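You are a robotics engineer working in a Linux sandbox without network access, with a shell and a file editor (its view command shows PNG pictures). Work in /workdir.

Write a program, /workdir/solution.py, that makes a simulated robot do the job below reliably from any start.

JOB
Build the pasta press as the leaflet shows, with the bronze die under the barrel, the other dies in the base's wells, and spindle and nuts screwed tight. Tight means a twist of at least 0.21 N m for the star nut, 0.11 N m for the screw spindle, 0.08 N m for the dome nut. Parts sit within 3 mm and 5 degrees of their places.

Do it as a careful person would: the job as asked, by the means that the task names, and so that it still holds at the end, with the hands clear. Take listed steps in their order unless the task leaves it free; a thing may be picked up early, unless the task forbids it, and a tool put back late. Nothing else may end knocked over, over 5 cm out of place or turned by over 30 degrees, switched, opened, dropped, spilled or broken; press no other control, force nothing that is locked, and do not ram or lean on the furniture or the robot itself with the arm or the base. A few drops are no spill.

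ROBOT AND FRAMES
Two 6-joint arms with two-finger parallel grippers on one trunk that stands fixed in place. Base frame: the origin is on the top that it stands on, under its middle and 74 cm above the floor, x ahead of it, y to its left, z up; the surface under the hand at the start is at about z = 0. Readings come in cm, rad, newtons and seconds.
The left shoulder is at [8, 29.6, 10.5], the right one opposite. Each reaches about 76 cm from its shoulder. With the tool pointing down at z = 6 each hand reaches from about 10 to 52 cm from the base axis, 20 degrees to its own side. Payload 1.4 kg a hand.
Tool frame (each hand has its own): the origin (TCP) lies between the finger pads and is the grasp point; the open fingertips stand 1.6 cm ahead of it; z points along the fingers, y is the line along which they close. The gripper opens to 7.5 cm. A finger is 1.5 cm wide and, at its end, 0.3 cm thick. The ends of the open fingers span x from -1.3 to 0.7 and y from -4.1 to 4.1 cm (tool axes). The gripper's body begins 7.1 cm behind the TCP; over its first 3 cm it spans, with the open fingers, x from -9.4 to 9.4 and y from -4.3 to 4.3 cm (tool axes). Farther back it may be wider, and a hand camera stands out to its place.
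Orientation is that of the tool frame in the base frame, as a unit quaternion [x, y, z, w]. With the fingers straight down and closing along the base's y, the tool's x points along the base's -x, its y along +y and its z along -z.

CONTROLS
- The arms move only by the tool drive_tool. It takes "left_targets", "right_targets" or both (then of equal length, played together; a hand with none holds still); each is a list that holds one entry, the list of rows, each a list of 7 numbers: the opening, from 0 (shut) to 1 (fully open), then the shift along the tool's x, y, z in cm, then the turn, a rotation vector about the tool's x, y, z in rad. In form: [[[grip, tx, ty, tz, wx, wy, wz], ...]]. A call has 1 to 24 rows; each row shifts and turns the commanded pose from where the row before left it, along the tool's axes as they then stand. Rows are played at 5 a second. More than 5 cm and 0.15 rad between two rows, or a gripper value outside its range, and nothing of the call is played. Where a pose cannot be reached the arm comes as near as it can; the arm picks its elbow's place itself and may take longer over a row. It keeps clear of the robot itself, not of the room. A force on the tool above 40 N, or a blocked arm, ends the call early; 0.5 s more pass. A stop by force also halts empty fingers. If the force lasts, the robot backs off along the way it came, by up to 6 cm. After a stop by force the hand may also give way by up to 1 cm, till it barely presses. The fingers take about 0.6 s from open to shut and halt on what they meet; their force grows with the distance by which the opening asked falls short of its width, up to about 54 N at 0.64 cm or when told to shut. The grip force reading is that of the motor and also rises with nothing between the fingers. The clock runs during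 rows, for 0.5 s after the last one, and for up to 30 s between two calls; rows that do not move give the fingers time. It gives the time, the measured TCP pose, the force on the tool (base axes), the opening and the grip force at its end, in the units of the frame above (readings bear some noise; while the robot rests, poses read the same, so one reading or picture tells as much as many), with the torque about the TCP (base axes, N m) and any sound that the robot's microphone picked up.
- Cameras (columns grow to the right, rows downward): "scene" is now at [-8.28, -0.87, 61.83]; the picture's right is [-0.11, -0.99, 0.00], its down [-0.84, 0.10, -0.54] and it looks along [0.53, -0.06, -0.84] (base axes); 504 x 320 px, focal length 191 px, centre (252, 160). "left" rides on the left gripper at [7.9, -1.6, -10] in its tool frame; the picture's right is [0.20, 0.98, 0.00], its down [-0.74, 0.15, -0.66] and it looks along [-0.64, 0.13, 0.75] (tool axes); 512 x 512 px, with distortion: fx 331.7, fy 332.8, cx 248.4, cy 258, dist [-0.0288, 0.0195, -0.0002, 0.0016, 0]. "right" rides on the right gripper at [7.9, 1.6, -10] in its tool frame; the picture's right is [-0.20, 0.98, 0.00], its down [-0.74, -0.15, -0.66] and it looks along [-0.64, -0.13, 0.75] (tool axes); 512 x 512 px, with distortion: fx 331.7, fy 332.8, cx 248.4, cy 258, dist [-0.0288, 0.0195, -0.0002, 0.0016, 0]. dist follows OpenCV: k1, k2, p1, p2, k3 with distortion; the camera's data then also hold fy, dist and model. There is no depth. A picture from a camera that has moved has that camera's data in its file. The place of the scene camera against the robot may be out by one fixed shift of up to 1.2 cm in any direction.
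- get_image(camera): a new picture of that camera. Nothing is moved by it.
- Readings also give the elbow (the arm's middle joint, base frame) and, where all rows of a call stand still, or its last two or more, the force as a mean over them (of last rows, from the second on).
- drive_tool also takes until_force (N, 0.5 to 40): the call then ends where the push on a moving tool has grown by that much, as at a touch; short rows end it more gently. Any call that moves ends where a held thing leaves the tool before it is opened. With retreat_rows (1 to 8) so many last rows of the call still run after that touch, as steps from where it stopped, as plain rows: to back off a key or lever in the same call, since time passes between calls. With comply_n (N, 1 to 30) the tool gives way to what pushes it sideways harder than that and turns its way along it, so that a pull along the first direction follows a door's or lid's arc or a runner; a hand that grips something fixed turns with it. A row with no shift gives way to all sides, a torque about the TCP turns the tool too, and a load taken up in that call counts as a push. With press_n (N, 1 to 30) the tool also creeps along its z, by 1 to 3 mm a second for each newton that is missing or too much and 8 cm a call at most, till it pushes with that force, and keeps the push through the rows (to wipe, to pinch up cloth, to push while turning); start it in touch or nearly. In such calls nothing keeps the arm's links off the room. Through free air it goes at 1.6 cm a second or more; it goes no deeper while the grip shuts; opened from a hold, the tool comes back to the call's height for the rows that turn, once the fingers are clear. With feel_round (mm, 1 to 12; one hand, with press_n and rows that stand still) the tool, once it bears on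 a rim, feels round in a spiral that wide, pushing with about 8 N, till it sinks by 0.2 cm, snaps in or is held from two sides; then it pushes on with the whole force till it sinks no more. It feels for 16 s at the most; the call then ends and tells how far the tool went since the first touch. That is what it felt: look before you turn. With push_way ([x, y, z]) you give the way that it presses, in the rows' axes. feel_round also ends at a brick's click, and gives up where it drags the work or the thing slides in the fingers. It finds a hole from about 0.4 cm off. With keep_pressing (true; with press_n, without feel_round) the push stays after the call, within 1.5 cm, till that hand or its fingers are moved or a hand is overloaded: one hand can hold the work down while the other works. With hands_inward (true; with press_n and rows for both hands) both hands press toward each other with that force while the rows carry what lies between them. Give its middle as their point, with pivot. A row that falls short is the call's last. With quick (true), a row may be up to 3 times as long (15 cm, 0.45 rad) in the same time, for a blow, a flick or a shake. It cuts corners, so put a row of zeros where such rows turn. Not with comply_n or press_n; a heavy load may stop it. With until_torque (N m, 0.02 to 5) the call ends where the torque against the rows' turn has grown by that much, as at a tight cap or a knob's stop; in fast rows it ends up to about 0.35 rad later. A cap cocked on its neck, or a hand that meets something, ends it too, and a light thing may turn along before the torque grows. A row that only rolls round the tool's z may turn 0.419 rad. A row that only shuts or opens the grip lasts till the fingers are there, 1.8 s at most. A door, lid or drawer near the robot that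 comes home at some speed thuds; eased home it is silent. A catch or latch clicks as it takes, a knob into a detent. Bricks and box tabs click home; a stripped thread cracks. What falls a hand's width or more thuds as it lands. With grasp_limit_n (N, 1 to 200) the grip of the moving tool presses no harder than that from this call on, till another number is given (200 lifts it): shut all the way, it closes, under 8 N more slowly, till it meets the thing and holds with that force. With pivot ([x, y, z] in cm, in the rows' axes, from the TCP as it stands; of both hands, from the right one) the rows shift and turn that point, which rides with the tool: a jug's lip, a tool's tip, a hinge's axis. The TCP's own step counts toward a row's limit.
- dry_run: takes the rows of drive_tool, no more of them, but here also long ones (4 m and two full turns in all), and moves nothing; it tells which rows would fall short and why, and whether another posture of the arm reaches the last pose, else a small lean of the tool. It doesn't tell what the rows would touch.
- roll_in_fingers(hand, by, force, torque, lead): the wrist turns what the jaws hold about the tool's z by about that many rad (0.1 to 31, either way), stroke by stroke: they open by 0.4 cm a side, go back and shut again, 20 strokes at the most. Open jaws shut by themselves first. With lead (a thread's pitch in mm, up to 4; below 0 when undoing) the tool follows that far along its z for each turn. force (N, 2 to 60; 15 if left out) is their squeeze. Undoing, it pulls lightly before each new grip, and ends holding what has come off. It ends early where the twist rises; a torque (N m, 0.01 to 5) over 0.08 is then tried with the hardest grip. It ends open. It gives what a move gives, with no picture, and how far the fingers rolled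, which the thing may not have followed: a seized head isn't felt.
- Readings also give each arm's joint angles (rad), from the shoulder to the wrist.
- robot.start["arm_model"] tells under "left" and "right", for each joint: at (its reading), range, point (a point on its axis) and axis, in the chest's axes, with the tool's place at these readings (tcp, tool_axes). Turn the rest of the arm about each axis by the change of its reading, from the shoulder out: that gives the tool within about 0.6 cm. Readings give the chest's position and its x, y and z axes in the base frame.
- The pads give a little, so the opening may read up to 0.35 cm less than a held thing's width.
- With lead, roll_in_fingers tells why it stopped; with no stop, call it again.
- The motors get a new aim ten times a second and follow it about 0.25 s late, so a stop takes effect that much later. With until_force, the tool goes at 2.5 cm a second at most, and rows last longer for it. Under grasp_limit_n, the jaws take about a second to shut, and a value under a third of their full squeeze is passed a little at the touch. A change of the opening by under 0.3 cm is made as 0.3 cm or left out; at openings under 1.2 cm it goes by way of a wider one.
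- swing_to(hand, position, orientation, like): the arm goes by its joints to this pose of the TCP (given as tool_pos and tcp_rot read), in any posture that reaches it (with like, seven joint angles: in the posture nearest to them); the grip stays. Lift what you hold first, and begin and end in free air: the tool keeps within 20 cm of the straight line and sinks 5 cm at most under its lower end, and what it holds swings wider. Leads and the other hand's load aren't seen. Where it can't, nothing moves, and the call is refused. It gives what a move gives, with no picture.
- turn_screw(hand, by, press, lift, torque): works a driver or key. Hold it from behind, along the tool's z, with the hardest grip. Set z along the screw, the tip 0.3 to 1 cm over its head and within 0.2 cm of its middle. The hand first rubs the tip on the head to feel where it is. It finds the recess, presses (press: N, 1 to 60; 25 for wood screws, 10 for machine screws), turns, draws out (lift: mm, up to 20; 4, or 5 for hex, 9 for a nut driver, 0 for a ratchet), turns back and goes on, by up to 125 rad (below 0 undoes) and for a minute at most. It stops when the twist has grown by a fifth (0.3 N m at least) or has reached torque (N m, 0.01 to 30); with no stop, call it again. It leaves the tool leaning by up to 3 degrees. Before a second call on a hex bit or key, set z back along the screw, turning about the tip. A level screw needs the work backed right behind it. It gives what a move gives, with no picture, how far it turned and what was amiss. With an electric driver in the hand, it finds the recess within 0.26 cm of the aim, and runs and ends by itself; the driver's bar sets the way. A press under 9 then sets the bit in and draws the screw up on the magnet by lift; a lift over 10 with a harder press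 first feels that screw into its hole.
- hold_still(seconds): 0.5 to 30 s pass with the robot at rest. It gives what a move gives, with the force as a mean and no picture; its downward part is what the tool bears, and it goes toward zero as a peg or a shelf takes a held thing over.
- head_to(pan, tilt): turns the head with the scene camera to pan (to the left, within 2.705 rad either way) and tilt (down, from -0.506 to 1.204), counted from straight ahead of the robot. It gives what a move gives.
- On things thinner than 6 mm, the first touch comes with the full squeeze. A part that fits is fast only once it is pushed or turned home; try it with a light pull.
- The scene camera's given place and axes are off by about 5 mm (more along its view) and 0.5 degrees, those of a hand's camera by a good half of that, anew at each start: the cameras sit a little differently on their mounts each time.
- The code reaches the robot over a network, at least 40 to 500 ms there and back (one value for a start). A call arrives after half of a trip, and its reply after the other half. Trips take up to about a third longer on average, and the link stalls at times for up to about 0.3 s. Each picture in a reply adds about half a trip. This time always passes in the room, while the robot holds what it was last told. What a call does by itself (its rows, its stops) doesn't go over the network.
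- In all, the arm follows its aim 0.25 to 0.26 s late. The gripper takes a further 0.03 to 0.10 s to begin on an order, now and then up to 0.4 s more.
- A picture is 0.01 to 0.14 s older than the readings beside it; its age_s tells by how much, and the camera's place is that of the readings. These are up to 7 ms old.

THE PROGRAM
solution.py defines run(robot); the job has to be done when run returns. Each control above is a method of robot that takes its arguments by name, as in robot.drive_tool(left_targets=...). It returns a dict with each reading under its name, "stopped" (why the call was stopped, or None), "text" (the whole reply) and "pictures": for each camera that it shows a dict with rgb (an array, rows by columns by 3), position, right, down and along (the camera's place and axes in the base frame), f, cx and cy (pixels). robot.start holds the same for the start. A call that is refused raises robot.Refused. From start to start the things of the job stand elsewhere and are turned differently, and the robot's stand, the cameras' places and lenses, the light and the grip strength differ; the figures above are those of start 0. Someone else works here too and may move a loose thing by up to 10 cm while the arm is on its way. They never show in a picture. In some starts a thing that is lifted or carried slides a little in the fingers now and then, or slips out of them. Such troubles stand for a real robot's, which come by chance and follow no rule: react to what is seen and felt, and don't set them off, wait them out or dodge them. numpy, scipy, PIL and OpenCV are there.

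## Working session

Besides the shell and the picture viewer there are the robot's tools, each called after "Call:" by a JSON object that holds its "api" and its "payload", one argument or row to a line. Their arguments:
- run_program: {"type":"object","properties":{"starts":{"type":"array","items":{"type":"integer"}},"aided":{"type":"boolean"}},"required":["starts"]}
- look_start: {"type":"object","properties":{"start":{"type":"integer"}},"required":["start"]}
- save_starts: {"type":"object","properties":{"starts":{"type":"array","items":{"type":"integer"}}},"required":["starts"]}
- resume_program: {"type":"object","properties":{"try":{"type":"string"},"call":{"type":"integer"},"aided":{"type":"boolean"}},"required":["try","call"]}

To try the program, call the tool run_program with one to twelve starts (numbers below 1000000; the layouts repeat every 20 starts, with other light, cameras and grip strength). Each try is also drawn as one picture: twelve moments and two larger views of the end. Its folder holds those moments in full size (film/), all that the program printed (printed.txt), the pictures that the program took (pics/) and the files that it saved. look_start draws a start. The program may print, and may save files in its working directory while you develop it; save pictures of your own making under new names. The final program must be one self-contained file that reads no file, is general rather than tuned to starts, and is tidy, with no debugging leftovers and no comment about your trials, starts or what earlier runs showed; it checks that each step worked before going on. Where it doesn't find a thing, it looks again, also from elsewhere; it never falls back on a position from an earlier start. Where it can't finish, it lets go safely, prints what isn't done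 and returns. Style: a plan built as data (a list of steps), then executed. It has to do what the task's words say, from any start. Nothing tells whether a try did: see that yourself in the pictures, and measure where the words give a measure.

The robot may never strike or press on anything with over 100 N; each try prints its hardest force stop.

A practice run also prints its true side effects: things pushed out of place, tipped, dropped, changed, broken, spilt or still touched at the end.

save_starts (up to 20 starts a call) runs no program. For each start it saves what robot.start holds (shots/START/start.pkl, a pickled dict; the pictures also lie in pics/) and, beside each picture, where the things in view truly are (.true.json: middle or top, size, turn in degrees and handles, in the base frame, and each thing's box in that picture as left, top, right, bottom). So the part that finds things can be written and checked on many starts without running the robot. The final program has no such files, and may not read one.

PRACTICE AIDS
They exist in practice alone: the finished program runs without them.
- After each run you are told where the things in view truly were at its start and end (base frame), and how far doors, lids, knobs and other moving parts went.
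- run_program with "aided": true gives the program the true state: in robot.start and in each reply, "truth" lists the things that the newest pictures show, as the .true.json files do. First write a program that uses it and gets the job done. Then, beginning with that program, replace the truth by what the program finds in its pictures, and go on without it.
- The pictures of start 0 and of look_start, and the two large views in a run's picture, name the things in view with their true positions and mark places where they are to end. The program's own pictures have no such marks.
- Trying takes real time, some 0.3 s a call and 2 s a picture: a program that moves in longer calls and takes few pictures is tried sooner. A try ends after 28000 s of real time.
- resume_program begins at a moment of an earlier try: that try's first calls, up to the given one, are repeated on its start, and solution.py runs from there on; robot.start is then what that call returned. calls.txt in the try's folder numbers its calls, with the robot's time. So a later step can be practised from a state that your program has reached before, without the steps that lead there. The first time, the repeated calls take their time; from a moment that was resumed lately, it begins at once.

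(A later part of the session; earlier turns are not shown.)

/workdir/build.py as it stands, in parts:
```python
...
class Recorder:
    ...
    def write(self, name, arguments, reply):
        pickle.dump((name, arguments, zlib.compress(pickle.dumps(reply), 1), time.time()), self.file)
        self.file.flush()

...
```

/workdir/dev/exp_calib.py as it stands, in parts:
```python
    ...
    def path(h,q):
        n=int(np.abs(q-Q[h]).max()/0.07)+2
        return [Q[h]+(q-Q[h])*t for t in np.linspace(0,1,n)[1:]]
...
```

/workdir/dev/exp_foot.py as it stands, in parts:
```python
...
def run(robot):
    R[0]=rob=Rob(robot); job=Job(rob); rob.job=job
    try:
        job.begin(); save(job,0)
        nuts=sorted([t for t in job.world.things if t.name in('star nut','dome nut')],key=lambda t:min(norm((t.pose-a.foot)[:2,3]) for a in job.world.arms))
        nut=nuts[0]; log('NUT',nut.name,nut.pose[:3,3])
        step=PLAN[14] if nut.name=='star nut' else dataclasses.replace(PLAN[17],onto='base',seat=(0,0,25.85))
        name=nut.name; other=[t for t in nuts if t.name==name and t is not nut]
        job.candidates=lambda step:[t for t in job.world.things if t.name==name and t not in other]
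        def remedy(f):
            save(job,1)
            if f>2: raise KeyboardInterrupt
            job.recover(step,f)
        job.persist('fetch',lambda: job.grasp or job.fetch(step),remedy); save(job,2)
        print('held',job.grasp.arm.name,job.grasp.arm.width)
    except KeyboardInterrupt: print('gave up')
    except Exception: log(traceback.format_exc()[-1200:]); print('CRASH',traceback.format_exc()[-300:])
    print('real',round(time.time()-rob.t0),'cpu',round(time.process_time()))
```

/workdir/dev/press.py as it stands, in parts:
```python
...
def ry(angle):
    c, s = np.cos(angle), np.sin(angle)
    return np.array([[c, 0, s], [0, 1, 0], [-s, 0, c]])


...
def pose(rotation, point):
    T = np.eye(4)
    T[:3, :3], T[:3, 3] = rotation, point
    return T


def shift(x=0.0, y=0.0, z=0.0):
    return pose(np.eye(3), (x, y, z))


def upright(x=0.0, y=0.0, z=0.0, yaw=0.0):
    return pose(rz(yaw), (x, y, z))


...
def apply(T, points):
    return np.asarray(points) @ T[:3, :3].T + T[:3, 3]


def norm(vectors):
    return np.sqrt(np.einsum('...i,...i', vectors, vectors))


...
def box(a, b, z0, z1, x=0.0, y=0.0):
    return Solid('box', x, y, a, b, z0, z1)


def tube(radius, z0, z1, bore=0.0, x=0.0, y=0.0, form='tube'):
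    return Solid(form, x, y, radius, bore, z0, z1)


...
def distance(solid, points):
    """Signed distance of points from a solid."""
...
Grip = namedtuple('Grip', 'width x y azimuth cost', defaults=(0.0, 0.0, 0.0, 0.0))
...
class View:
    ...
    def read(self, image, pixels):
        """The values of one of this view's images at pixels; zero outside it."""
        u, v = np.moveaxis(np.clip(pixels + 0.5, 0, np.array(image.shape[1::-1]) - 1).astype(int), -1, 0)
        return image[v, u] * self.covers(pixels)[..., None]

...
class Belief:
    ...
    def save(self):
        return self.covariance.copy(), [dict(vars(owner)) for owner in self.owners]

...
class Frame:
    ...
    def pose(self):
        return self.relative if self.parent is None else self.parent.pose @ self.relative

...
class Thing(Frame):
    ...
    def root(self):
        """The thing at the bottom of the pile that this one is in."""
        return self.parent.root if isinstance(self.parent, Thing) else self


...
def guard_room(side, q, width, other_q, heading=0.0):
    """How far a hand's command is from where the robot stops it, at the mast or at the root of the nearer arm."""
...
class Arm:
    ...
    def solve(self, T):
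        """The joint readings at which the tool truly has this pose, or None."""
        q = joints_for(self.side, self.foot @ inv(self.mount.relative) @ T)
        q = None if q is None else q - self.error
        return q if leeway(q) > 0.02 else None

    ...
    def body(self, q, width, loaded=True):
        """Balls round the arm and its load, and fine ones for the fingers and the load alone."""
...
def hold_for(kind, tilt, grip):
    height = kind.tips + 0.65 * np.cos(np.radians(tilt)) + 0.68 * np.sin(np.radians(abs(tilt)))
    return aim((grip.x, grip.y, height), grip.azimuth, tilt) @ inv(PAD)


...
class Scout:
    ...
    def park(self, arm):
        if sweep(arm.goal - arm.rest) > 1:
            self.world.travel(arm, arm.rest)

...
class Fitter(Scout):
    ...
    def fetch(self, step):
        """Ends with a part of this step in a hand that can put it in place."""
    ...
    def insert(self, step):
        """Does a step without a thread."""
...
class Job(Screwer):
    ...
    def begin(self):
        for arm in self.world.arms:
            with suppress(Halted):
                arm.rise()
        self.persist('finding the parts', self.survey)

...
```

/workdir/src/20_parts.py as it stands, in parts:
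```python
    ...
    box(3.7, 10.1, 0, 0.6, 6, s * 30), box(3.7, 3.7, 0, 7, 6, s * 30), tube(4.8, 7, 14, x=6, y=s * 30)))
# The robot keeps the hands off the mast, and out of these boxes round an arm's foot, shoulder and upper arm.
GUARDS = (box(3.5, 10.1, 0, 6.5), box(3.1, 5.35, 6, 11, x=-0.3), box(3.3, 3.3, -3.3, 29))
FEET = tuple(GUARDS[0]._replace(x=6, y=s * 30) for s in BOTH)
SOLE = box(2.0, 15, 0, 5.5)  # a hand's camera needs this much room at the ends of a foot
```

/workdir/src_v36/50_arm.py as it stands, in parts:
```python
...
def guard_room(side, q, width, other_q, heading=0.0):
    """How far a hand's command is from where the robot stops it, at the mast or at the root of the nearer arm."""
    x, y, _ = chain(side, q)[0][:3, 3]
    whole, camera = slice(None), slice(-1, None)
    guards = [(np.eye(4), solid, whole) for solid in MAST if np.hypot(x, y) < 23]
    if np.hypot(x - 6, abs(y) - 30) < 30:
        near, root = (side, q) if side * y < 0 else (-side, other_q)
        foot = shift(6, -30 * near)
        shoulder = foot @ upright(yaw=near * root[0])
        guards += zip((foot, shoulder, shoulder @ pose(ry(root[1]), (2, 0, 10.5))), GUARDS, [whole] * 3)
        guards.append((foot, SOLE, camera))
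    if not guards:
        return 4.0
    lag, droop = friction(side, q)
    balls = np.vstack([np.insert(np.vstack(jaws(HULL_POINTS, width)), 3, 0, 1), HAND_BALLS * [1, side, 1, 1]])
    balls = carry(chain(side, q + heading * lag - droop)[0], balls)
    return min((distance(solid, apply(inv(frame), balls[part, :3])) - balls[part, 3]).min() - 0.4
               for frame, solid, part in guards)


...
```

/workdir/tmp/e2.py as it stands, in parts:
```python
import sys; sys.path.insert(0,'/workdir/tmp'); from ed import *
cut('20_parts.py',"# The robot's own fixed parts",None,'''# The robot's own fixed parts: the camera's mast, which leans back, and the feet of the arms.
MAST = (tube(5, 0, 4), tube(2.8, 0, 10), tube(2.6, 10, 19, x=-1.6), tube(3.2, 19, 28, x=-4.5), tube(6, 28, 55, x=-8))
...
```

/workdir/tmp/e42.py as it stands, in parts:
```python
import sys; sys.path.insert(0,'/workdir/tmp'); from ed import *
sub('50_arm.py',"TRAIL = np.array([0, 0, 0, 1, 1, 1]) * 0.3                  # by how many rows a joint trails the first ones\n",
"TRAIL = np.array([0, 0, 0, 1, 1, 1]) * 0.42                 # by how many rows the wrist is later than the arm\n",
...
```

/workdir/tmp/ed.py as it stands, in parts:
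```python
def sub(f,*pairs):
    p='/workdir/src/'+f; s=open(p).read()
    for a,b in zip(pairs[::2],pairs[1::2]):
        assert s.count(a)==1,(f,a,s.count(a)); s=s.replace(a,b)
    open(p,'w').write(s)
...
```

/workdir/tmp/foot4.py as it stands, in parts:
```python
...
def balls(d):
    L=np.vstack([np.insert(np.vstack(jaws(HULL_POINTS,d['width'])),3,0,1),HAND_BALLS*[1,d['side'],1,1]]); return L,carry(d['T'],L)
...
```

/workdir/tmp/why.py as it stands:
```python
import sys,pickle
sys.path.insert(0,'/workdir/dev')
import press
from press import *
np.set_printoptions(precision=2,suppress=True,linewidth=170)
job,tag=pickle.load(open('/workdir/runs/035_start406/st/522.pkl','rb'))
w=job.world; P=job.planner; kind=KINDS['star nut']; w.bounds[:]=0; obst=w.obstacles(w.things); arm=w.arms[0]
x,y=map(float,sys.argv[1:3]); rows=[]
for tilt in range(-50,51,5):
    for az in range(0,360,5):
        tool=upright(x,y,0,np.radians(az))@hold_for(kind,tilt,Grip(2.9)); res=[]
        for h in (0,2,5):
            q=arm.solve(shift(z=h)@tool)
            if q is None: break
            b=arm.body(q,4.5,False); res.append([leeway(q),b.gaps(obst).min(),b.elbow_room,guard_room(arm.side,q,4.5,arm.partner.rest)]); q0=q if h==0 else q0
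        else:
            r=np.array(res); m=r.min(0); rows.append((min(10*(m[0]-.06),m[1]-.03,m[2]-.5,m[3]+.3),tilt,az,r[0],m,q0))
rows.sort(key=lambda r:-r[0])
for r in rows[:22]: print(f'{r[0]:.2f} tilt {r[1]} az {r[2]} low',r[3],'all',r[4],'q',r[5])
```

```bash
cd /workdir/tmp && cat > foot5.py <<'E'
from foot4 import *
from scipy.optimize import least_squares
def gaps(d,extra):
    side,q=d['side'],d['q']; L,B=balls(d); foot=shift(6,-30*side); sh=foot@upright(yaw=side*q[0]); up=sh@pose(ry(q[1]),(2,0,10.5)); out=[]
    for frame,solid in list(zip((foot,sh,up),GUARDS))+[({'foot':foot,'sh':sh,'up':up}[f],s) for f,s in extra]:
        out.append((distance(solid,apply(inv(frame),B[:,:3]))-B[:,3]).min())
    out.append(distance(SOLE,apply(inv(foot),B[-1,:3]))-B[-1,3])
    return np.array(out)
def rep(name,extra):
    G=np.array([gaps(d,extra) for d in D]); g=G.min(1); new=G.argmin(1)==3 if extra else G.argmin(1)==2
    print(name,'all: mean %.2f sd %.2f >0.9: %d >1.3: %d <-0.5: %d'%(g.mean(),g.std(),(g>.9).sum(),(g>1.3).sum(),(g<-.5).sum()),'| new',new.sum(),np.percentile(g[new],[0,10,50,90,100]).round(1))
    return g
rep('none',[])
for name,f,make,x0 in (('box sh','sh',lambda x:box(x[0],x[1],x[2],x[3],x=x[4]),[4,4,7,13,2]),('tube sh','sh',lambda x:tube(x[0],x[1],x[2],x=x[3]),[5,7,13,2]),('tube foot','foot',lambda x:tube(x[0],x[1],x[2]),[7,7,11]),('box up','up',lambda x:box(x[0],x[1],x[2],x[3]),[4,4,-4,3])):
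    r=least_squares(lambda x:[gaps(d,[(f,make(x))]).min()-.3 for d in D],x0,loss='soft_l1',f_scale=.4,diff_step=.03,max_nfev=12); print(r.x.round(1)); rep(name,[(f,make(r.x))])
E
time python3 foot5.py
```

```text
none all: mean 0.34 sd 0.81 >0.9: 68 >1.3: 32 <-0.5: 44 | new 185 [-1.7 -0.7  0.2  1.4  2. ]
[ 9.4  2.7  8.7 13.1 -2.6]
box sh all: mean 0.10 sd 0.65 >0.9: 26 >1.3: 11 <-0.5: 45 | new 100 [-0.7 -0.3  0.3  0.8  1.4]
[ 3.6  9.  13.2  3.5]
tube sh all: mean 0.12 sd 0.68 >0.9: 33 >1.3: 15 <-0.5: 44 | new 99 [-0.7 -0.3  0.3  1.   1.4]
[ 7.   9.  11.6]
tube foot all: mean 0.12 sd 0.68 >0.9: 34 >1.3: 12 <-0.5: 47 | new 91 [-1.5 -0.3  0.3  0.9  1.4]
[ 6.5  3.5 -2.6 -3.1]
box up all: mean 0.09 sd 0.60 >0.9: 21 >1.3: 11 <-0.5: 44 | new 89 [0.  0.3 0.3 0.4 1.8]
real	0m21.884s
user	0m22.013s
sys	0m0.056s
```

```bash
cd /workdir/tmp && cat > foot6.py <<'E'
exec(open('foot5.py').read().split("rep('none'")[0])
from scipy.optimize import differential_evolution
P=[]
for d in D:
    side,q=d['side'],d['q']; L,B=balls(d); foot=shift(6,-30*side); sh=foot@upright(yaw=side*q[0]); up=sh@pose(ry(q[1]),(2,0,10.5))
    keep=norm(B[:,:3]-up[:3,3])<16
    g=gaps(d,[])
    P.append((g.min(),{f:np.column_stack([apply(inv(F),B[keep,:3]),B[keep,3]]) for f,F in (('sh',sh),('up',up),('foot',foot))}))
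def cost(x,f,make):
    s=make(x); g=np.array([min(g0,(distance(s,B[f][:,:3])-B[f][:,3]).min(initial=9)) for g0,B in P])-.25
    return np.sqrt(g*g+.1).sum()
for name,f,make,b in (('box up','up',lambda x:box(x[0],x[1],x[2],x[3]),[(3,7),(2,6),(-6,0),(0,6)]),('box sh','sh',lambda x:box(x[0],x[1],x[2],x[3],x=2),[(3,7),(2,6),(5,10),(10,15)]),('tube sh','sh',lambda x:tube(x[0],x[1],x[2],x=2),[(3,7),(5,10),(10,15)])):
    r=differential_evolution(cost,b,args=(f,make),maxiter=12,popsize=8,seed=1,polish=False); print(r.x.round(1),r.fun); rep(name,[(f,make(r.x))])
E
time python3 foot6.py
```

```text
[ 5.5  3.2 -0.2  0.1] 160.3946001977405
box up all: mean 0.11 sd 0.66 >0.9: 33 >1.3: 13 <-0.5: 44 | new 69 [-0.1 -0.1  0.1  0.6  1.6]
[ 6.2  5.7 10.  10. ] 151.79484503094207
box sh all: mean 0.04 sd 0.60 >0.9: 24 >1.3: 10 <-0.5: 44 | new 91 [-0.   0.   0.1  0.3  1.2]
[ 6.1 10.  10.2] 154.11584131421867
tube sh all: mean 0.06 sd 0.61 >0.9: 24 >1.3: 11 <-0.5: 44 | new 84 [-0.1 -0.1  0.1  0.5  1.3]
real	0m13.891s
user	0m14.015s
sys	0m0.068s
```

```bash
cd /workdir && python3 - <<'E'
import sys
sys.path.insert(0,'/workdir/tmp')
from ed import *
sub('20_parts.py','''# The robot keeps the hands off the mast, and out of these boxes round an arm's foot, shoulder and upper arm.
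GUARDS = (box(3.5, 10.1, 0, 6.5), box(3.1, 5.35, 6, 11, x=-0.3), box(3.3, 3.3, -3.3, 29))
''','''# The robot keeps the hands off the mast, and out of these solids round an arm's foot, shoulder (two) and upper arm.
GUARDS = (box(3.5, 10.1, 0, 6.5), box(3.1, 5.35, 6, 11, x=-0.3), tube(6.0, 9.8, 10.2, x=2), box(3.3, 3.3, -3.3, 29))
''')
sub('50_arm.py','''        guards += zip((foot, shoulder, shoulder @ pose(ry(root[1]), (2, 0, 10.5))), GUARDS, [whole] * 3)
''','''        guards += zip((foot, shoulder, shoulder, shoulder @ pose(ry(root[1]), (2, 0, 10.5))), GUARDS, [whole] * 4)
''')
E
python3 build.py && cd tmp && time python3 why.py 11.9 38.3; cat feas3.py
```

```text
-0.34 tilt -30 az 355 low [0.46 0.42 0.16 0.25] all [ 0.22  0.42  0.16 -0.28] q [-0.4  -0.    2.48  1.08  1.84 -0.47]
-0.37 tilt -20 az 0 low [0.49 0.14 0.21 0.35] all [ 0.24  0.14  0.13 -0.54] q [-0.52 -0.18  2.53  1.05  1.77 -0.53]
-0.45 tilt -25 az 0 low [0.47 0.42 0.05 0.21] all [ 0.23  0.42  0.05 -0.35] q [-0.48 -0.08  2.5   1.06  1.8  -0.48]
-0.46 tilt -40 az 65 low [ 0.33 -0.43  0.08 -0.7 ] all [ 0.12 -0.43  0.08 -0.7 ] q [-1.12  0.34  2.25  1.2   1.6  -0.02]
-0.53 tilt -35 az 350 low [0.45 0.42 0.1  0.1 ] all [ 0.21  0.42 -0.03 -0.49] q [-0.31  0.08  2.48  1.09  1.87 -0.45]
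-0.56 tilt -25 az 355 low [0.48 0.42 0.41 0.32] all [ 0.23  0.42 -0.06 -0.43] q [-0.43 -0.1   2.51  1.06  1.81 -0.52]
-0.60 tilt -40 az 60 low [ 0.33 -0.4  -0.1  -0.47] all [ 0.12 -0.4  -0.1  -0.47] q [-1.06  0.34  2.25  1.2   1.62 -0.05]
-0.60 tilt -15 az 0 low [ 0.5  -0.28  0.38 -0.25] all [ 0.26 -0.28 -0.1  -0.59] q [-0.56 -0.28  2.56  1.04  1.74 -0.58]
-0.61 tilt -40 az 70 low [ 0.33 -0.44  0.27 -0.79] all [ 0.12 -0.44  0.27 -0.91] q [-1.17  0.34  2.25  1.2   1.58  0.  ]
-0.63 tilt -35 az 355 low [ 0.44  0.42 -0.13 -0.1 ] all [ 0.2   0.42 -0.13 -0.21] q [-0.37  0.1   2.45  1.09  1.86 -0.42]
-0.63 tilt -30 az 0 low [ 0.45  0.42 -0.13 -0.16] all [ 0.21  0.42 -0.13 -0.16] q [-0.45  0.02  2.46  1.08  1.82 -0.44]
-0.66 tilt -40 az 350 low [ 0.43  0.31 -0.16 -0.11] all [ 0.19  0.31 -0.16 -0.34] q [-0.29  0.18  2.44  1.1   1.89 -0.41]
-0.68 tilt -15 az 5 low [ 0.5  -0.65 -0.04  0.11] all [ 0.26 -0.65 -0.04 -0.55] q [-0.6  -0.26  2.54  1.04  1.73 -0.54]
-0.71 tilt -45 az 65 low [ 0.3  -0.68  0.66 -0.77] all [ 0.1  -0.68  0.32 -0.79] q [-1.12  0.43  2.2   1.24  1.6  -0.02]
-0.71 tilt -45 az 55 low [ 0.3  -0.68  0.34 -0.36] all [ 0.1  -0.68  0.02 -0.36] q [-1.01  0.43  2.21  1.24  1.64 -0.07]
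-0.71 tilt -45 az 60 low [ 0.3  -0.68  0.5  -0.58] all [ 0.1  -0.68  0.16 -0.58] q [-1.06  0.43  2.2   1.24  1.62 -0.05]
-0.71 tilt -45 az 50 low [ 0.3  -0.68  0.19 -0.15] all [ 0.1  -0.68 -0.1  -0.15] q [-0.95  0.43  2.21  1.24  1.66 -0.09]
-0.71 tilt -45 az 45 low [ 0.3  -0.68  0.06  0.05] all [ 0.1  -0.68 -0.2   0.05] q [-0.9   0.42  2.22  1.23  1.69 -0.12]
-0.72 tilt -35 az 70 low [ 0.37 -0.44 -0.22 -0.82] all [ 0.15 -0.44 -0.22 -0.82] q [-1.17  0.25  2.29  1.17  1.58  0.01]
-0.72 tilt -45 az 70 low [ 0.3  -0.68  0.82 -0.76] all [ 0.1  -0.68  0.49 -1.02] q [-1.17  0.43  2.21  1.24  1.57  0.  ]
-0.72 tilt -40 az 345 low [ 0.44  0.31 -0.   -0.08] all [ 0.2   0.31 -0.22 -0.47] q [-0.23  0.16  2.47  1.09  1.91 -0.43]
-0.74 tilt -35 az 75 low [ 0.37 -0.43  0.02 -0.81] all [ 0.15 -0.43  0.02 -1.04] q [-1.22  0.24  2.29  1.16  1.56  0.04]
"""P(feasible) under sampled arm errors"""
import sys,pickle,glob,time
sys.path.insert(0,'/workdir/dev')
import press
from press import *
np.set_printoptions(precision=2,suppress=True,linewidth=170)
jobs=[pickle.load(open(sorted(glob.glob(f'/workdir/runs/035_start{s}/st/*.pkl'),key=lambda f:int(f.split('/')[-1][:-4]))[8],'rb'))[0] for s in (402,406,411,412)]
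for name,x,y in eval(sys.argv[1]):
    out=[]; t0=time.time()
        w=job.world; P=job.planner; P.shyness=0; P.failed=[]; w.bounds[:]=0; th=w.the(name); kind=th.kind
        for t in w.inventory: t.lost=True
        th.parent=None; src=upright(x,y,0,k*.27)
        g=P.direct(th,src,upright(25,np.sign(y)*45),(0,5))
        if not g: out.append('-'); continue
        qs=[g.arm.solve(shift(z=h)@src@g.hold) for h in (0,5)]; wd=g.width+1.6
        out.append(f'{g.cost:.1f} t{g.tilt} w{g.width} g{min(guard_room(g.arm.side,q,wd,g.arm.partner.rest) for q in qs):.2f} e{min(g.arm.body(q,wd).elbow_room for q in qs):.1f}')
    print(name,x,y,' | '.join(out),f'{time.time()-t0:.1f}s',flush=True)
real	0m4.580s
user	0m4.727s
sys	0m0.056s
```

```bash
cd /workdir/tmp && cat > why2.py <<'E'
exec(open('why.py').read().split("for tilt in range")[0])
for tilt in (-10,-20,-30,-40):
    for az in range(-30,90,10):
        tool=upright(x,y,0,np.radians(az))@hold_for(kind,tilt,Grip(2.9)); res=[]
        qs=[arm.solve(shift(z=h)@tool) for h in (0,1,2,3,4,5,7)]
        if any(q is None for q in qs[:4]): continue
        g=[guard_room(arm.side,q,4.85,arm.partner.rest) if q is not None else np.nan for q in qs]
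        b=arm.body(qs[0],4.85,False)
        back=[arm.solve(shift(z=3)@tool@shift(z=-s)) for s in (1,2,4,6)]
        if min(g[:4])>-.6 and b.gaps(obst).min()>-.1: print(tilt,az,'gap %.2f'%b.gaps(obst).min(),'elbow %.2f'%b.elbow_room,np.round(g,2),'back',np.round([guard_room(arm.side,q,4.85,arm.partner.rest) if q is not None else np.nan for q in back],2))
E
python3 why2.py 11.9 38.3; grep -n "lift_for" ../src/*.py; cat ../src/75_scout.py
```

```text
-20 -10 gap 0.41 elbow 0.09 [-0.43 -0.57 -0.47 -0.54 -0.51 -0.59 -0.51] back [-0.58 -0.45 -0.06  0.67]
-20 0 gap 0.14 elbow 0.21 [ 0.35 -0.52 -0.33 -0.59 -0.28 -0.54 -0.38] back [-0.35 -0.2   0.4   1.07]
-30 -20 gap 0.41 elbow 0.24 [-0.14 -0.28 -0.37 -0.41 -0.57 -0.59 -0.54] back [-0.53 -0.51 -0.11  0.56]
-30 -10 gap 0.41 elbow 0.46 [ 0.12 -0.   -0.19 -0.33 -0.58 -0.41 -0.39] back [-0.43 -0.2   0.47  1.14]
-30 0 gap 0.41 elbow -0.13 [-0.16 -0.11 -0.03 -0.   -0.17 -0.22 -0.23] back [0.2  0.4  0.93 1.53]
-40 -30 gap 0.10 elbow 0.35 [-0.48 -0.48 -0.48 -0.48 -0.58 -0.57 -0.59] back [-0.47 -0.6  -0.37  0.22]
-40 -20 gap 0.31 elbow 0.16 [-0.25 -0.25 -0.26 -0.33 -0.54 -0.52 -0.54] back [-0.41 -0.35  0.31  1.01]
-40 -10 gap 0.31 elbow -0.16 [-0.11 -0.09 -0.04 -0.05 -0.27 -0.44 -0.47] back [0.11 0.28 0.78 1.35]
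-40 0 gap 0.31 elbow -0.44 [-0.42 -0.41 -0.37 -0.29 -0.19 -0.06 -0.14] back [-0.03  0.28  0.95  1.59]
-40 10 gap 0.31 elbow -0.64 [-0.36 -0.39 -0.37 -0.32 -0.23 -0.11  0.18] back [0.08 0.47 1.22 1.87]
-40 20 gap 0.31 elbow -0.75 [-0.01 -0.06 -0.07 -0.05  0.01  0.09  0.32] back [0.36 0.76 1.49  nan]
-40 30 gap 0.11 elbow -0.75 [0.31 0.24 0.2  0.2  0.24 0.3  0.48] back [0.61 1.   1.71  nan]
../src/70_planner.py:29:def lift_for(thing):
../src/70_planner.py:115:                        strain, taken = self.best_turn(arm, source, hold, turns, (0, lift_for(thing)),
../src/80_job.py:39:        arm, heights, width = grasp.arm, (0, lift_for(thing)), opening(grasp, 0.8)
../src/80_job.py:52:        arm.slide(tool(lift_for(thing) - 1))
../src/80_job.py:105:            lift, at_press = lift_for(thing), thing.root.name == 'base'


# ---------------------------------------------------------------- getting about and finding things

GAZES = ((0.0, 1.03), (0.45, 0.95), (-0.45, 0.95), (0.0, 0.8))  # pans and tilts of the head
SEARCH_VIEWS = 12


class Scout:
    """Brings the arms from place to place and keeps track of the things."""

    def __init__(self, robot):
        self.world = World(robot)

    def park(self, arm):
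        if sweep(arm.goal - arm.rest) > 1:
            self.world.travel(arm, arm.rest)

    def park_both(self):
        first, second = self.world.arms
        with suppress(Blocked):  # the second may be in its way
            self.park(first)
        self.park(second)
        self.park(first)

    def go(self, arm, goal, busy=(), width=None):
        """Brings an arm to joint readings; the other arm makes way for them, and for those in busy."""
        world, other = self.world, arm.partner
        try:
            if any(world.apart(arm, q, other.q) < ROOMY for q in [goal, *busy]):
                self.park(other)
            world.travel(arm, goal, width)
        except Blocked:
            log('blocked')  # DEBUG
            self.park_both()
            world.travel(arm, goal, width)

    def glance(self, arms, thing):
        """Looks at a thing and its neighbours from these hands; tells the share of each that is in sight."""
        world = self.world
        shares = world.study([world.look(arm) for arm in arms], world.near(thing.middle, 9), thing)
        return {other: share for other, share in shares.items() if share is not None}

    def inspect(self, arms, thing):
        """A glance that makes sure that the thing, and what stands on the table round it, are at their places."""
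        for other, share in self.glance(arms, thing).items():
            if share < (SEEN if other is thing else GONE * (other.parent is None)) and other.name != 'leaflet':
                if other.name not in BULKY and other.parent not in self.world.arms:
                    self.world.forget(other)
                raise Trouble(f'the {other.name} is not where it should be')

    def overview(self):
        """Parks the arms and goes over the table with the head. Tells which cells it has seen."""
        world, seen = self.world, False
        self.park_both()
        for gaze in GAZES:
            view = world.look_down(gaze)
            world.review(view)
            seen = seen | world.seen_cells(view)
            if not any(world.the(name).lost for name in BULKY):
                break
        if world.the('base').lost or world.the('rack').lost:
            raise Trouble('the base or the rack is nowhere to be seen')
        return seen

    def peer(self, point, arms=None):
        """Goes over the table round a point with the nearest hand that can. Tells which cells it has seen."""
        world, points = self.world, point + np.vstack([7 * ring(8), ORIGIN])
        spared = [thing for thing in world.near(point, 0) if thing.name != 'leaflet']
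        for arm in sorted(arms or world.arms, key=lambda arm: norm(arm.foot[:3, 3] - point)):
            with suppress(Blocked):
                self.go(arm, world.vantage(arm, points, (24, 42), lambda eye: (eye - point)[2] / norm(eye - point) ** 1.5,
                                           spared, [arm.partner.q]))
                view = world.look(arm)
                world.review(view)
                return world.seen_cells(view)
        return False

    def search(self):
        """Looks for all that is missing: where it was last, then near the other things where it has looked least."""
        world = self.world
        hope = np.where(self.overview(), 0.1, 1.0)
        hope *= np.max([np.exp(-((norm(CELLS - thing.middle) - thing.kind.radius) / 24) ** 2) for thing in world.loose], 0)
        hope *= np.max([np.exp(-(norm(CELLS - arm.foot[:3, 3]) / 45) ** 2) for arm in world.arms], 0)
        clues = [thing for thing in world.missing if thing.pose[:2, 3].any()]
        for thing in clues:
            hope *= 1 + 30 * np.exp(-(norm(CELLS - thing.middle) / 14) ** 2)
        for _ in range(SEARCH_VIEWS):
            if all(thing.name == 'leaflet' for thing in world.missing):
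                return
            hope *= world.free_cells()
            odds = (cv2.GaussianBlur(hope.reshape(GRID.shape[:2]), (0, 0), 2).ravel() * (hope > 0)) ** 4
            point = clues.pop().middle if clues else world.random.choice(CELLS, p=odds / odds.sum())
            log('search', [thing.name for thing in world.missing], point)  # DEBUG
            hope *= np.where(self.peer(point), 0.1, 1.0) * np.where(norm(CELLS - point) < 7, 0.4, 1.0)

    def survey(self):
        """Finds the things. Looking at some of them from each hand also tells the errors of that arm."""
        world = self.world
        self.overview()
        for arm in world.arms:
            outermost = min(world.loose, key=lambda thing: arm.side * thing.middle[1])
            for point in np.linspace(outermost.pose[:3, 3], world.the('base').pose[:3, 3], 3):
                self.peer(point, [arm])
            self.park(arm)
        if world.missing:
            self.search()
```

```bash
cd /workdir && python3 - <<'E'
import sys
sys.path.insert(0,'/workdir/tmp')
from ed import *
sub('20_parts.py','tube(6.0, 9.8, 10.2, x=2)','tube(5.9, 9.4, 10.8, x=2)')
s=open('dev/exp_foot.py').read()
s=s.replace("job.begin(); save(job,0)","job.begin(); save(job,0)").replace("            save(job,1)\n","").replace("; save(job,2)","")
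s=s.replace("if f>2:","if f>3:")
s=s.replace("job.grasp or job.fetch(step),remedy)","job.grasp or job.fetch(step),remedy); job.park(job.grasp.arm)")
open('dev/exp_foot.py','w').write(s)
E
python3 build.py exp_foot && cd tmp && python3 feas3.py "[('star nut',11.9,38.3),('star nut',12.1,38.1),('star nut',11.7,38.5),('star nut',11.2,39.4),('dome nut',15.8,-20.4),('piston',15.3,-26.6)]"; cat ../dev/exp_foot.py; ls ../dev/layouts; sed -n 1,40p ../dev/oracle.py
```

```text
star nut 11.9 38.3 6.6 t-20 w3.25 g-0.16 e0.6 | 9.8 t-40 w3.25 g0.21 e-0.7 | 6.8 t-20 w2.9 g-0.11 e0.2 | 8.1 t-40 w2.9 g0.17 e0.3 1.1s
star nut 12.1 38.1 7.6 t-40 w3.25 g0.35 e0.3 | 9.7 t-40 w3.25 g0.20 e-0.8 | 8.3 t-40 w3.25 g0.38 e-0.3 | 7.2 t-40 w2.9 g0.20 e0.2 1.1s
star nut 11.7 38.5 5.6 t-40 w3.25 g-0.05 e0.6 | 9.8 t-40 w3.25 g0.22 e-0.7 | 6.6 t-20 w2.9 g-0.12 e0.4 | 9.0 t-40 w2.9 g0.10 e0.3 1.1s
star nut 11.2 39.4 2.4 t-40 w2.9 g0.87 e0.7 | 7.1 t-40 w2.9 g0.47 e-0.1 | 6.2 t-20 w2.9 g0.19 e1.2 | 3.2 t-40 w2.9 g0.29 e0.7 1.2s
dome nut 15.8 -20.4 0.6 t30 w2.5 g1.48 e1.3 | 0.7 t10 w2.5 g1.44 e3.0 | 0.5 t30 w2.5 g1.69 e1.0 | 0.7 t0 w2.5 g1.94 e3.7 1.3s
piston 15.3 -26.6 1.6 t-10 w1.7 g0.90 e1.2 | 3.0 t-20 w1.7 g0.28 e1.4 | 1.5 t-10 w1.7 g1.01 e1.1 | 5.0 t-10 w1.7 g-0.07 e1.8 1.2s
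"""survey, then fetch the nut that is nearest to an arm's foot"""
from rig import *
import dataclasses
def run(robot):
    R[0]=rob=Rob(robot); job=Job(rob); rob.job=job
    try:
        job.begin(); save(job,0)
        nuts=sorted([t for t in job.world.things if t.name in('star nut','dome nut')],key=lambda t:min(norm((t.pose-a.foot)[:2,3]) for a in job.world.arms))
        nut=nuts[0]; log('NUT',nut.name,nut.pose[:3,3])
        step=PLAN[14] if nut.name=='star nut' else dataclasses.replace(PLAN[17],onto='base',seat=(0,0,25.85))
        name=nut.name; other=[t for t in nuts if t.name==name and t is not nut]
        job.candidates=lambda step:[t for t in job.world.things if t.name==name and t not in other]
        def remedy(f):
            if f>3: raise KeyboardInterrupt
            job.recover(step,f)
        job.persist('fetch',lambda: job.grasp or job.fetch(step),remedy); job.park(job.grasp.arm)
        print('held',job.grasp.arm.name,job.grasp.arm.width)
    except KeyboardInterrupt: print('gave up')
    except Exception: log(traceback.format_exc()[-1200:]); print('CRASH',traceback.format_exc()[-300:])
    print('real',round(time.time()-rob.t0),'cpu',round(time.process_time()))
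0.pkl
1.pkl
10.pkl
11.pkl
12.pkl
13.pkl
14.pkl
15.pkl
16.pkl
17.pkl
18.pkl
19.pkl
2.pkl
3.pkl
4.pkl
5.pkl
6.pkl
7.pkl
8.pkl
9.pkl
full0.pkl
full1.pkl
full10.pkl
full11.pkl
full12.pkl
full13.pkl
full14.pkl
full15.pkl
full16.pkl
full17.pkl
full18.pkl
full19.pkl
full2.pkl
full3.pkl
full4.pkl
full5.pkl
full6.pkl
full7.pkl
full8.pkl
full9.pkl
room0.pkl
room1.pkl
room10.pkl
room11.pkl
room12.pkl
room13.pkl
room14.pkl
room15.pkl
room16.pkl
room17.pkl
room18.pkl
room19.pkl
room2.pkl
room3.pkl
room4.pkl
room5.pkl
room6.pkl
room7.pkl
room8.pkl
room9.pkl
"""kinematic stand-in with perfect vision: runs the whole logic offline. usage: oracle.py "[layouts]" [events] """
import sys,pickle,copy,time,traceback; sys.path.insert(0,'/workdir/dev')
import press
from press import *
np.set_printoptions(precision=2,suppress=True,linewidth=170)
class Obj:
    def __init__(s,name,T): s.name,s.T,s.kind,s.thread,s.home=name,T,KINDS[name],None,T
class Oracle:
    class Refused(Exception): pass
    def __init__(s,n,events={}):
        s.start=pickle.load(open(f'/workdir/shots/{n}/start.pkl','rb')); s.t=0; s.n=0; s.pics=0; s.events=dict(events); s.slow=0
        s.objs=[Obj(k,T) for k,T in pickle.load(open(f'/workdir/dev/layouts/full{n}.pkl','rb'))]
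        s.objs+=[Obj(k,s.the('rack').T@shift(*p)) for k,*p in RACK]
        s.T={h:pose(Rotation.from_quat(s.start[h+'_tcp_rot']).as_matrix(),s.start[h+'_tool_pos']) for h in SIDES}; s.w={h:7.5 for h in SIDES}
        s.q={h:joints_for(SIDES[h],s.T[h]) for h in SIDES}; s.held={h:None for h in SIDES}; s.tq={h:0 for h in SIDES}
        s.wall=upright(yaw=np.radians(40))@shift(80) if n in(0,11) else shift(90); s.hits={}; s.travelling=False; s.k=-1; s.gaze=None
    def the(s,name): return next(o for o in s.objs if o.name==name)
    def arm(s,h): return s.job.world.arms[h=='right']
    def seat(s): st=PLAN[s.k]; return s.the(st.onto).T@shift(*st.seat)
    def reply(s,stopped=None):
        r={'stopped':stopped,'t':s.t}; s.n+=1; s.t+=.3
        for h in SIDES:
            T=chain(SIDES[h],s.q[h])[0]
            r[h+'_tcp_rot']=Rotation.from_matrix(T[:3,:3]).as_quat(); r[h+'_tool_pos']=T[:3,3]; r[h+'_grip_width']=s.w[h]
            r[h+'_force']=[0,0,0]; r[h+'_wrist_torque']=[0,0,.1+s.tq[h]]
        return r
    def drop(s,h,aside=0):
        o=s.held[h][0]; s.held[h]=None; s.tq[h]=0; st=PLAN[s.k]; M=inv(s.seat())@o.T
        if o.thread is not None: return
        if norm(M[:2,3])<.5 and M[2,3]<st.entry+.2: o.T=s.seat()@upright(z=st.short*(st.pitch>0),yaw=yaw_of(M))
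        elif o.home[2,3]>.3 and norm((o.T-o.home)[:2,3])<1 and not aside: o.T=o.home
        else:
            ob=Obstacles([(p.T,x) for p in s.objs if p is not o for x in p.kind.shape if x.form!='mark']+[(np.eye(4),x) for x in STAND]); p=o.T[:2,3]; rng=np.random.default_rng(0); r=0
            while ob.gaps(np.array([[*p,.5,o.kind.radius]])).min()<(2 if aside else 0): r+=.2; p=o.T[:2,3]+rng.normal(0,r,2)
            o.T=upright(*p,0,yaw_of(o.T))
    def step(s,h,width):
        arm=s.arm(h); q=joints_for(SIDES[h],s.T[h]); lag,droop=friction(SIDES[h],q); q=q+droop; s.q[h]=np.clip(s.q[h],q-lag,q+lag)
        T=arm.chain(s.q[h])[0]
        if s.held[h] and width>s.held[h][2]: s.drop(h)
        if not s.held[h] and width==0:
```

Call:
{"api": "run_program", "payload": {
  "starts": [503,523,543,528],
  "aided": true
}}

```text
start 503: the program ran to its end; ended at 155 s after 38 calls; force stops 0; side effects: pp nut is still touched; picture: runs/040_start503/film.png
truly, at the start (base frame, cm): press base middle [27.6, 7.8, 10.8], turned -89.0 degrees; short pillar middle [43.6, 37.2, 3.6], turned -79.0 degrees; long pillar middle [42.5, 42.6, 5.6], turned -79.0 degrees; brass washer middle [36.4, 41.3, 1.8], turned -79.0 degrees; short pillar middle [45.8, 26.4, 3.6], turned -78.0 degrees; long pillar middle [44.7, 31.8, 5.6], turned -78.0 degrees; brass washer middle [37.5, 35.9, 1.8], turned -78.0 degrees; die plate middle [24.4, -11.8, 0.7], turned -94.0 degrees; crosshead bar middle [28.8, 31.4, 1.1], turned -92.0 degrees; bronze die middle [43.5, 4.7, 0.7], turned -78.0 degrees; white die middle [37.0, -6.7, 0.7], turned -98.0 degrees; steel die middle [34.5, 51.4, 0.7], turned -59.0 degrees; brass barrel middle [36.0, -21.7, 3.1], turned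 -96.0 degrees; nylon piston middle [15.3, -26.6, 2.5], turned -76.0 degrees; hand wheel middle [34.0, -35.3, 1.2], turned -80.0 degrees; star nut middle [25.3, 49.1, 1.0], turned -118.0 degrees
truly, at the end (base frame, cm): press base middle [27.6, 7.8, 10.8], turned -89.0 degrees; short pillar middle [43.6, 37.2, 3.6], turned -79.0 degrees; long pillar middle [42.5, 42.6, 5.6], turned -79.0 degrees; brass washer middle [36.4, 41.3, 1.8], turned -79.0 degrees; short pillar middle [45.8, 26.4, 3.6], turned -78.0 degrees; long pillar middle [44.7, 31.8, 5.6], turned -78.0 degrees; brass washer middle [37.5, 35.9, 1.8], turned -78.0 degrees; die plate middle [24.4, -11.8, 0.7], turned -94.0 degrees; crosshead bar middle [28.8, 31.4, 1.1], turned -92.0 degrees; bronze die middle [43.5, 4.7, 0.7], turned -78.0 degrees; white die middle [37.0, -6.7, 0.7], turned -98.0 degrees; steel die middle [34.5, 51.4, 0.7], turned -59.0 degrees; brass barrel middle [36.0, -21.7, 3.1], turned -96.0 degrees; nylon piston middle [15.3, -26.6, 2.5], turned -76.0 degrees; hand wheel middle [34.0, -35.3, 1.2], turned -80.0 degrees; star nut middle [21.9, 42.9, 26.1], turned -64.0 degrees
fetch: no free way for the left arm
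held left 2.77
real 248 cpu 66

start 523: the program ran to its end; ended at 198 s after 55 calls; force stops 0; side effects: pp nut is still touched; picture: runs/040_start523/film.png
truly, at the start (base frame, cm): press base middle [27.6, 7.8, 10.8], turned -89.0 degrees; short pillar middle [43.6, 37.1, 3.6], turned -78.0 degrees; long pillar middle [42.5, 42.5, 5.6], turned -78.0 degrees; short pillar middle [45.8, 26.4, 3.6], turned -78.0 degrees; long pillar middle [44.7, 31.7, 5.6], turned -78.0 degrees; die plate middle [24.4, -11.8, 0.7], turned -94.0 degrees; crosshead bar middle [28.8, 31.4, 1.1], turned -92.0 degrees; bronze die middle [43.5, 4.7, 0.7], turned -78.0 degrees; white die middle [37.0, -6.7, 0.7], turned -98.0 degrees; steel die middle [34.5, 51.4, 0.7], turned -59.0 degrees; brass barrel middle [36.0, -21.7, 3.1], turned -96.0 degrees; nylon piston middle [15.3, -26.6, 2.5], turned -76.0 degrees; hand wheel middle [34.0, -35.3, 1.2], turned -80.0 degrees; star nut middle [25.3, 49.1, 1.0], turned -118.0 degrees; screw spindle middle [38.9, 27.8, 6.8], turned -78.0 degrees; dome nut middle [15.8, -20.4, 1.0], turned -82.0 degrees
truly, at the end (base frame, cm): press base middle [27.6, 7.8, 10.8], turned -89.0 degrees; short pillar middle [43.6, 37.1, 3.6], turned -78.0 degrees; long pillar middle [42.5, 42.5, 5.6], turned -78.0 degrees; short pillar middle [45.8, 26.4, 3.6], turned -78.0 degrees; long pillar middle [44.7, 31.7, 5.6], turned -78.0 degrees; die plate middle [24.4, -11.8, 0.7], turned -94.0 degrees; crosshead bar middle [28.8, 31.4, 1.1], turned -92.0 degrees; bronze die middle [43.5, 4.7, 0.7], turned -78.0 degrees; white die middle [37.0, -6.7, 0.7], turned -98.0 degrees; steel die middle [34.5, 51.4, 0.7], turned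 -59.0 degrees; brass barrel middle [36.0, -21.7, 3.1], turned -96.0 degrees; nylon piston middle [15.3, -26.6, 2.5], turned -76.0 degrees; hand wheel middle [34.0, -35.3, 1.2], turned -80.0 degrees; star nut middle [21.7, 42.9, 25.5], turned -152.0 degrees; star nut middle [25.3, 49.1, 1.0], turned -118.0 degrees; screw spindle middle [38.9, 27.8, 6.8], turned -78.0 degrees
held left 2.77
real 277 cpu 46

start 543: the program ran to its end; ended at 204 s after 68 calls; force stops 0; side effects: pp dome is still touched; picture: runs/040_start543/film.png
truly, at the start (base frame, cm): press base middle [27.6, 7.8, 10.8], turned -89.0 degrees; short pillar middle [43.6, 37.1, 3.6], turned -78.0 degrees; long pillar middle [42.5, 42.5, 5.6], turned -78.0 degrees; short pillar middle [45.8, 26.4, 3.6], turned -78.0 degrees; long pillar middle [44.7, 31.7, 5.6], turned -78.0 degrees; die plate middle [24.4, -11.8, 0.7], turned -94.0 degrees; crosshead bar middle [28.8, 31.4, 1.1], turned -92.0 degrees; bronze die middle [43.5, 4.7, 0.7], turned -78.0 degrees; white die middle [37.0, -6.7, 0.7], turned -98.0 degrees; steel die middle [34.5, 51.4, 0.7], turned -59.0 degrees; brass barrel middle [36.0, -21.7, 3.1], turned -96.0 degrees; nylon piston middle [15.3, -26.6, 2.5], turned -76.0 degrees; hand wheel middle [34.0, -35.3, 1.2], turned -80.0 degrees; star nut middle [25.3, 49.1, 1.0], turned -118.0 degrees; screw spindle middle [38.9, 27.7, 6.8], turned -77.0 degrees; dome nut middle [15.8, -20.4, 1.0], turned -82.0 degrees
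truly, at the end (base frame, cm): press base middle [27.6, 7.8, 10.8], turned -89.0 degrees; short pillar middle [43.6, 37.1, 3.6], turned -78.0 degrees; long pillar middle [42.5, 42.5, 5.6], turned -78.0 degrees; brass washer middle [36.4, 41.3, 1.8], turned -78.0 degrees; short pillar middle [45.8, 26.4, 3.6], turned -78.0 degrees; long pillar middle [44.7, 31.7, 5.6], turned -78.0 degrees; brass washer middle [37.5, 35.9, 1.8], turned -78.0 degrees; die plate middle [24.4, -11.8, 0.7], turned -94.0 degrees; crosshead bar middle [28.8, 31.4, 1.1], turned -92.0 degrees; bronze die middle [43.5, 4.7, 0.7], turned -78.0 degrees; white die middle [37.0, -6.7, 0.7], turned -98.0 degrees; steel die middle [34.5, 51.4, 0.7], turned -59.0 degrees; brass barrel middle [36.0, -21.7, 3.1], turned -96.0 degrees; nylon piston middle [17.2, -32.5, 2.5], turned -75.0 degrees; hand wheel middle [34.0, -35.3, 1.2], turned -80.0 degrees; star nut middle [25.3, 49.1, 1.0], turned -118.0 degrees
held left 2.46
real 281 cpu 41

start 528: the program ran to its end; ended at 296 s after 96 calls; force stops 0; side effects: pp nut is still touched; picture: runs/040_start528/film.png
truly, at the start (base frame, cm): press base middle [28.5, 14.8, 10.8], turned -97.0 degrees; short pillar middle [36.0, 42.3, 3.6], turned -80.0 degrees; long pillar middle [35.0, 47.7, 5.6], turned -80.0 degrees; brass washer middle [28.9, 46.6, 1.8], turned -80.0 degrees; short pillar middle [37.8, 31.4, 3.6], turned -80.0 degrees; long pillar middle [36.9, 36.9, 5.6], turned -80.0 degrees; brass washer middle [29.8, 41.2, 1.8], turned -80.0 degrees; die plate middle [13.6, -0.5, 0.7], turned -81.0 degrees; crosshead bar middle [14.9, 24.5, 1.1], turned -93.0 degrees; bronze die middle [35.2, 0.3, 0.7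], turned -72.0 degrees; white die middle [26.0, -8.6, 0.7], turned -116.0 degrees; steel die middle [33.5, 56.4, 0.7], turned -97.0 degrees; brass barrel middle [31.4, -16.6, 3.1], turned -87.0 degrees; nylon piston middle [9.3, -13.5, 2.5], turned -77.0 degrees; hand wheel middle [29.7, -30.3, 1.2], turned -66.0 degrees; star nut middle [11.2, 39.4, 1.0], turned -115.0 degrees
truly, at the end (base frame, cm): press base middle [28.5, 14.8, 10.8], turned -97.0 degrees; short pillar middle [36.0, 42.3, 3.6], turned -80.0 degrees; long pillar middle [35.0, 47.7, 5.6], turned -80.0 degrees; brass washer middle [28.9, 46.6, 1.8], turned -80.0 degrees; short pillar middle [37.8, 31.4, 3.6], turned -80.0 degrees; long pillar middle [36.9, 36.9, 5.6], turned -80.0 degrees; brass washer middle [29.8, 41.2, 1.8], turned -80.0 degrees; die plate middle [13.5, -0.3, 0.7], turned -80.0 degrees; crosshead bar middle [14.9, 24.5, 1.1], turned -93.0 degrees; bronze die middle [35.2, 0.3, 0.7], turned -72.0 degrees; white die middle [26.0, -8.6, 0.7], turned -116.0 degrees; steel die middle [33.5, 56.4, 0.7], turned -97.0 degrees; brass barrel middle [31.4, -16.6, 3.1], turned -87.0 degrees; nylon piston middle [9.3, -13.5, 2.5], turned -77.0 degrees; hand wheel middle [29.7, -30.3, 1.2], turned -66.0 degrees; star nut middle [22.0, 42.3, 24.6], turned 150.0 degrees
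fetch: the left arm fell short
fetch: no free way for the left arm
held left 2.8
real 419 cpu 81
```

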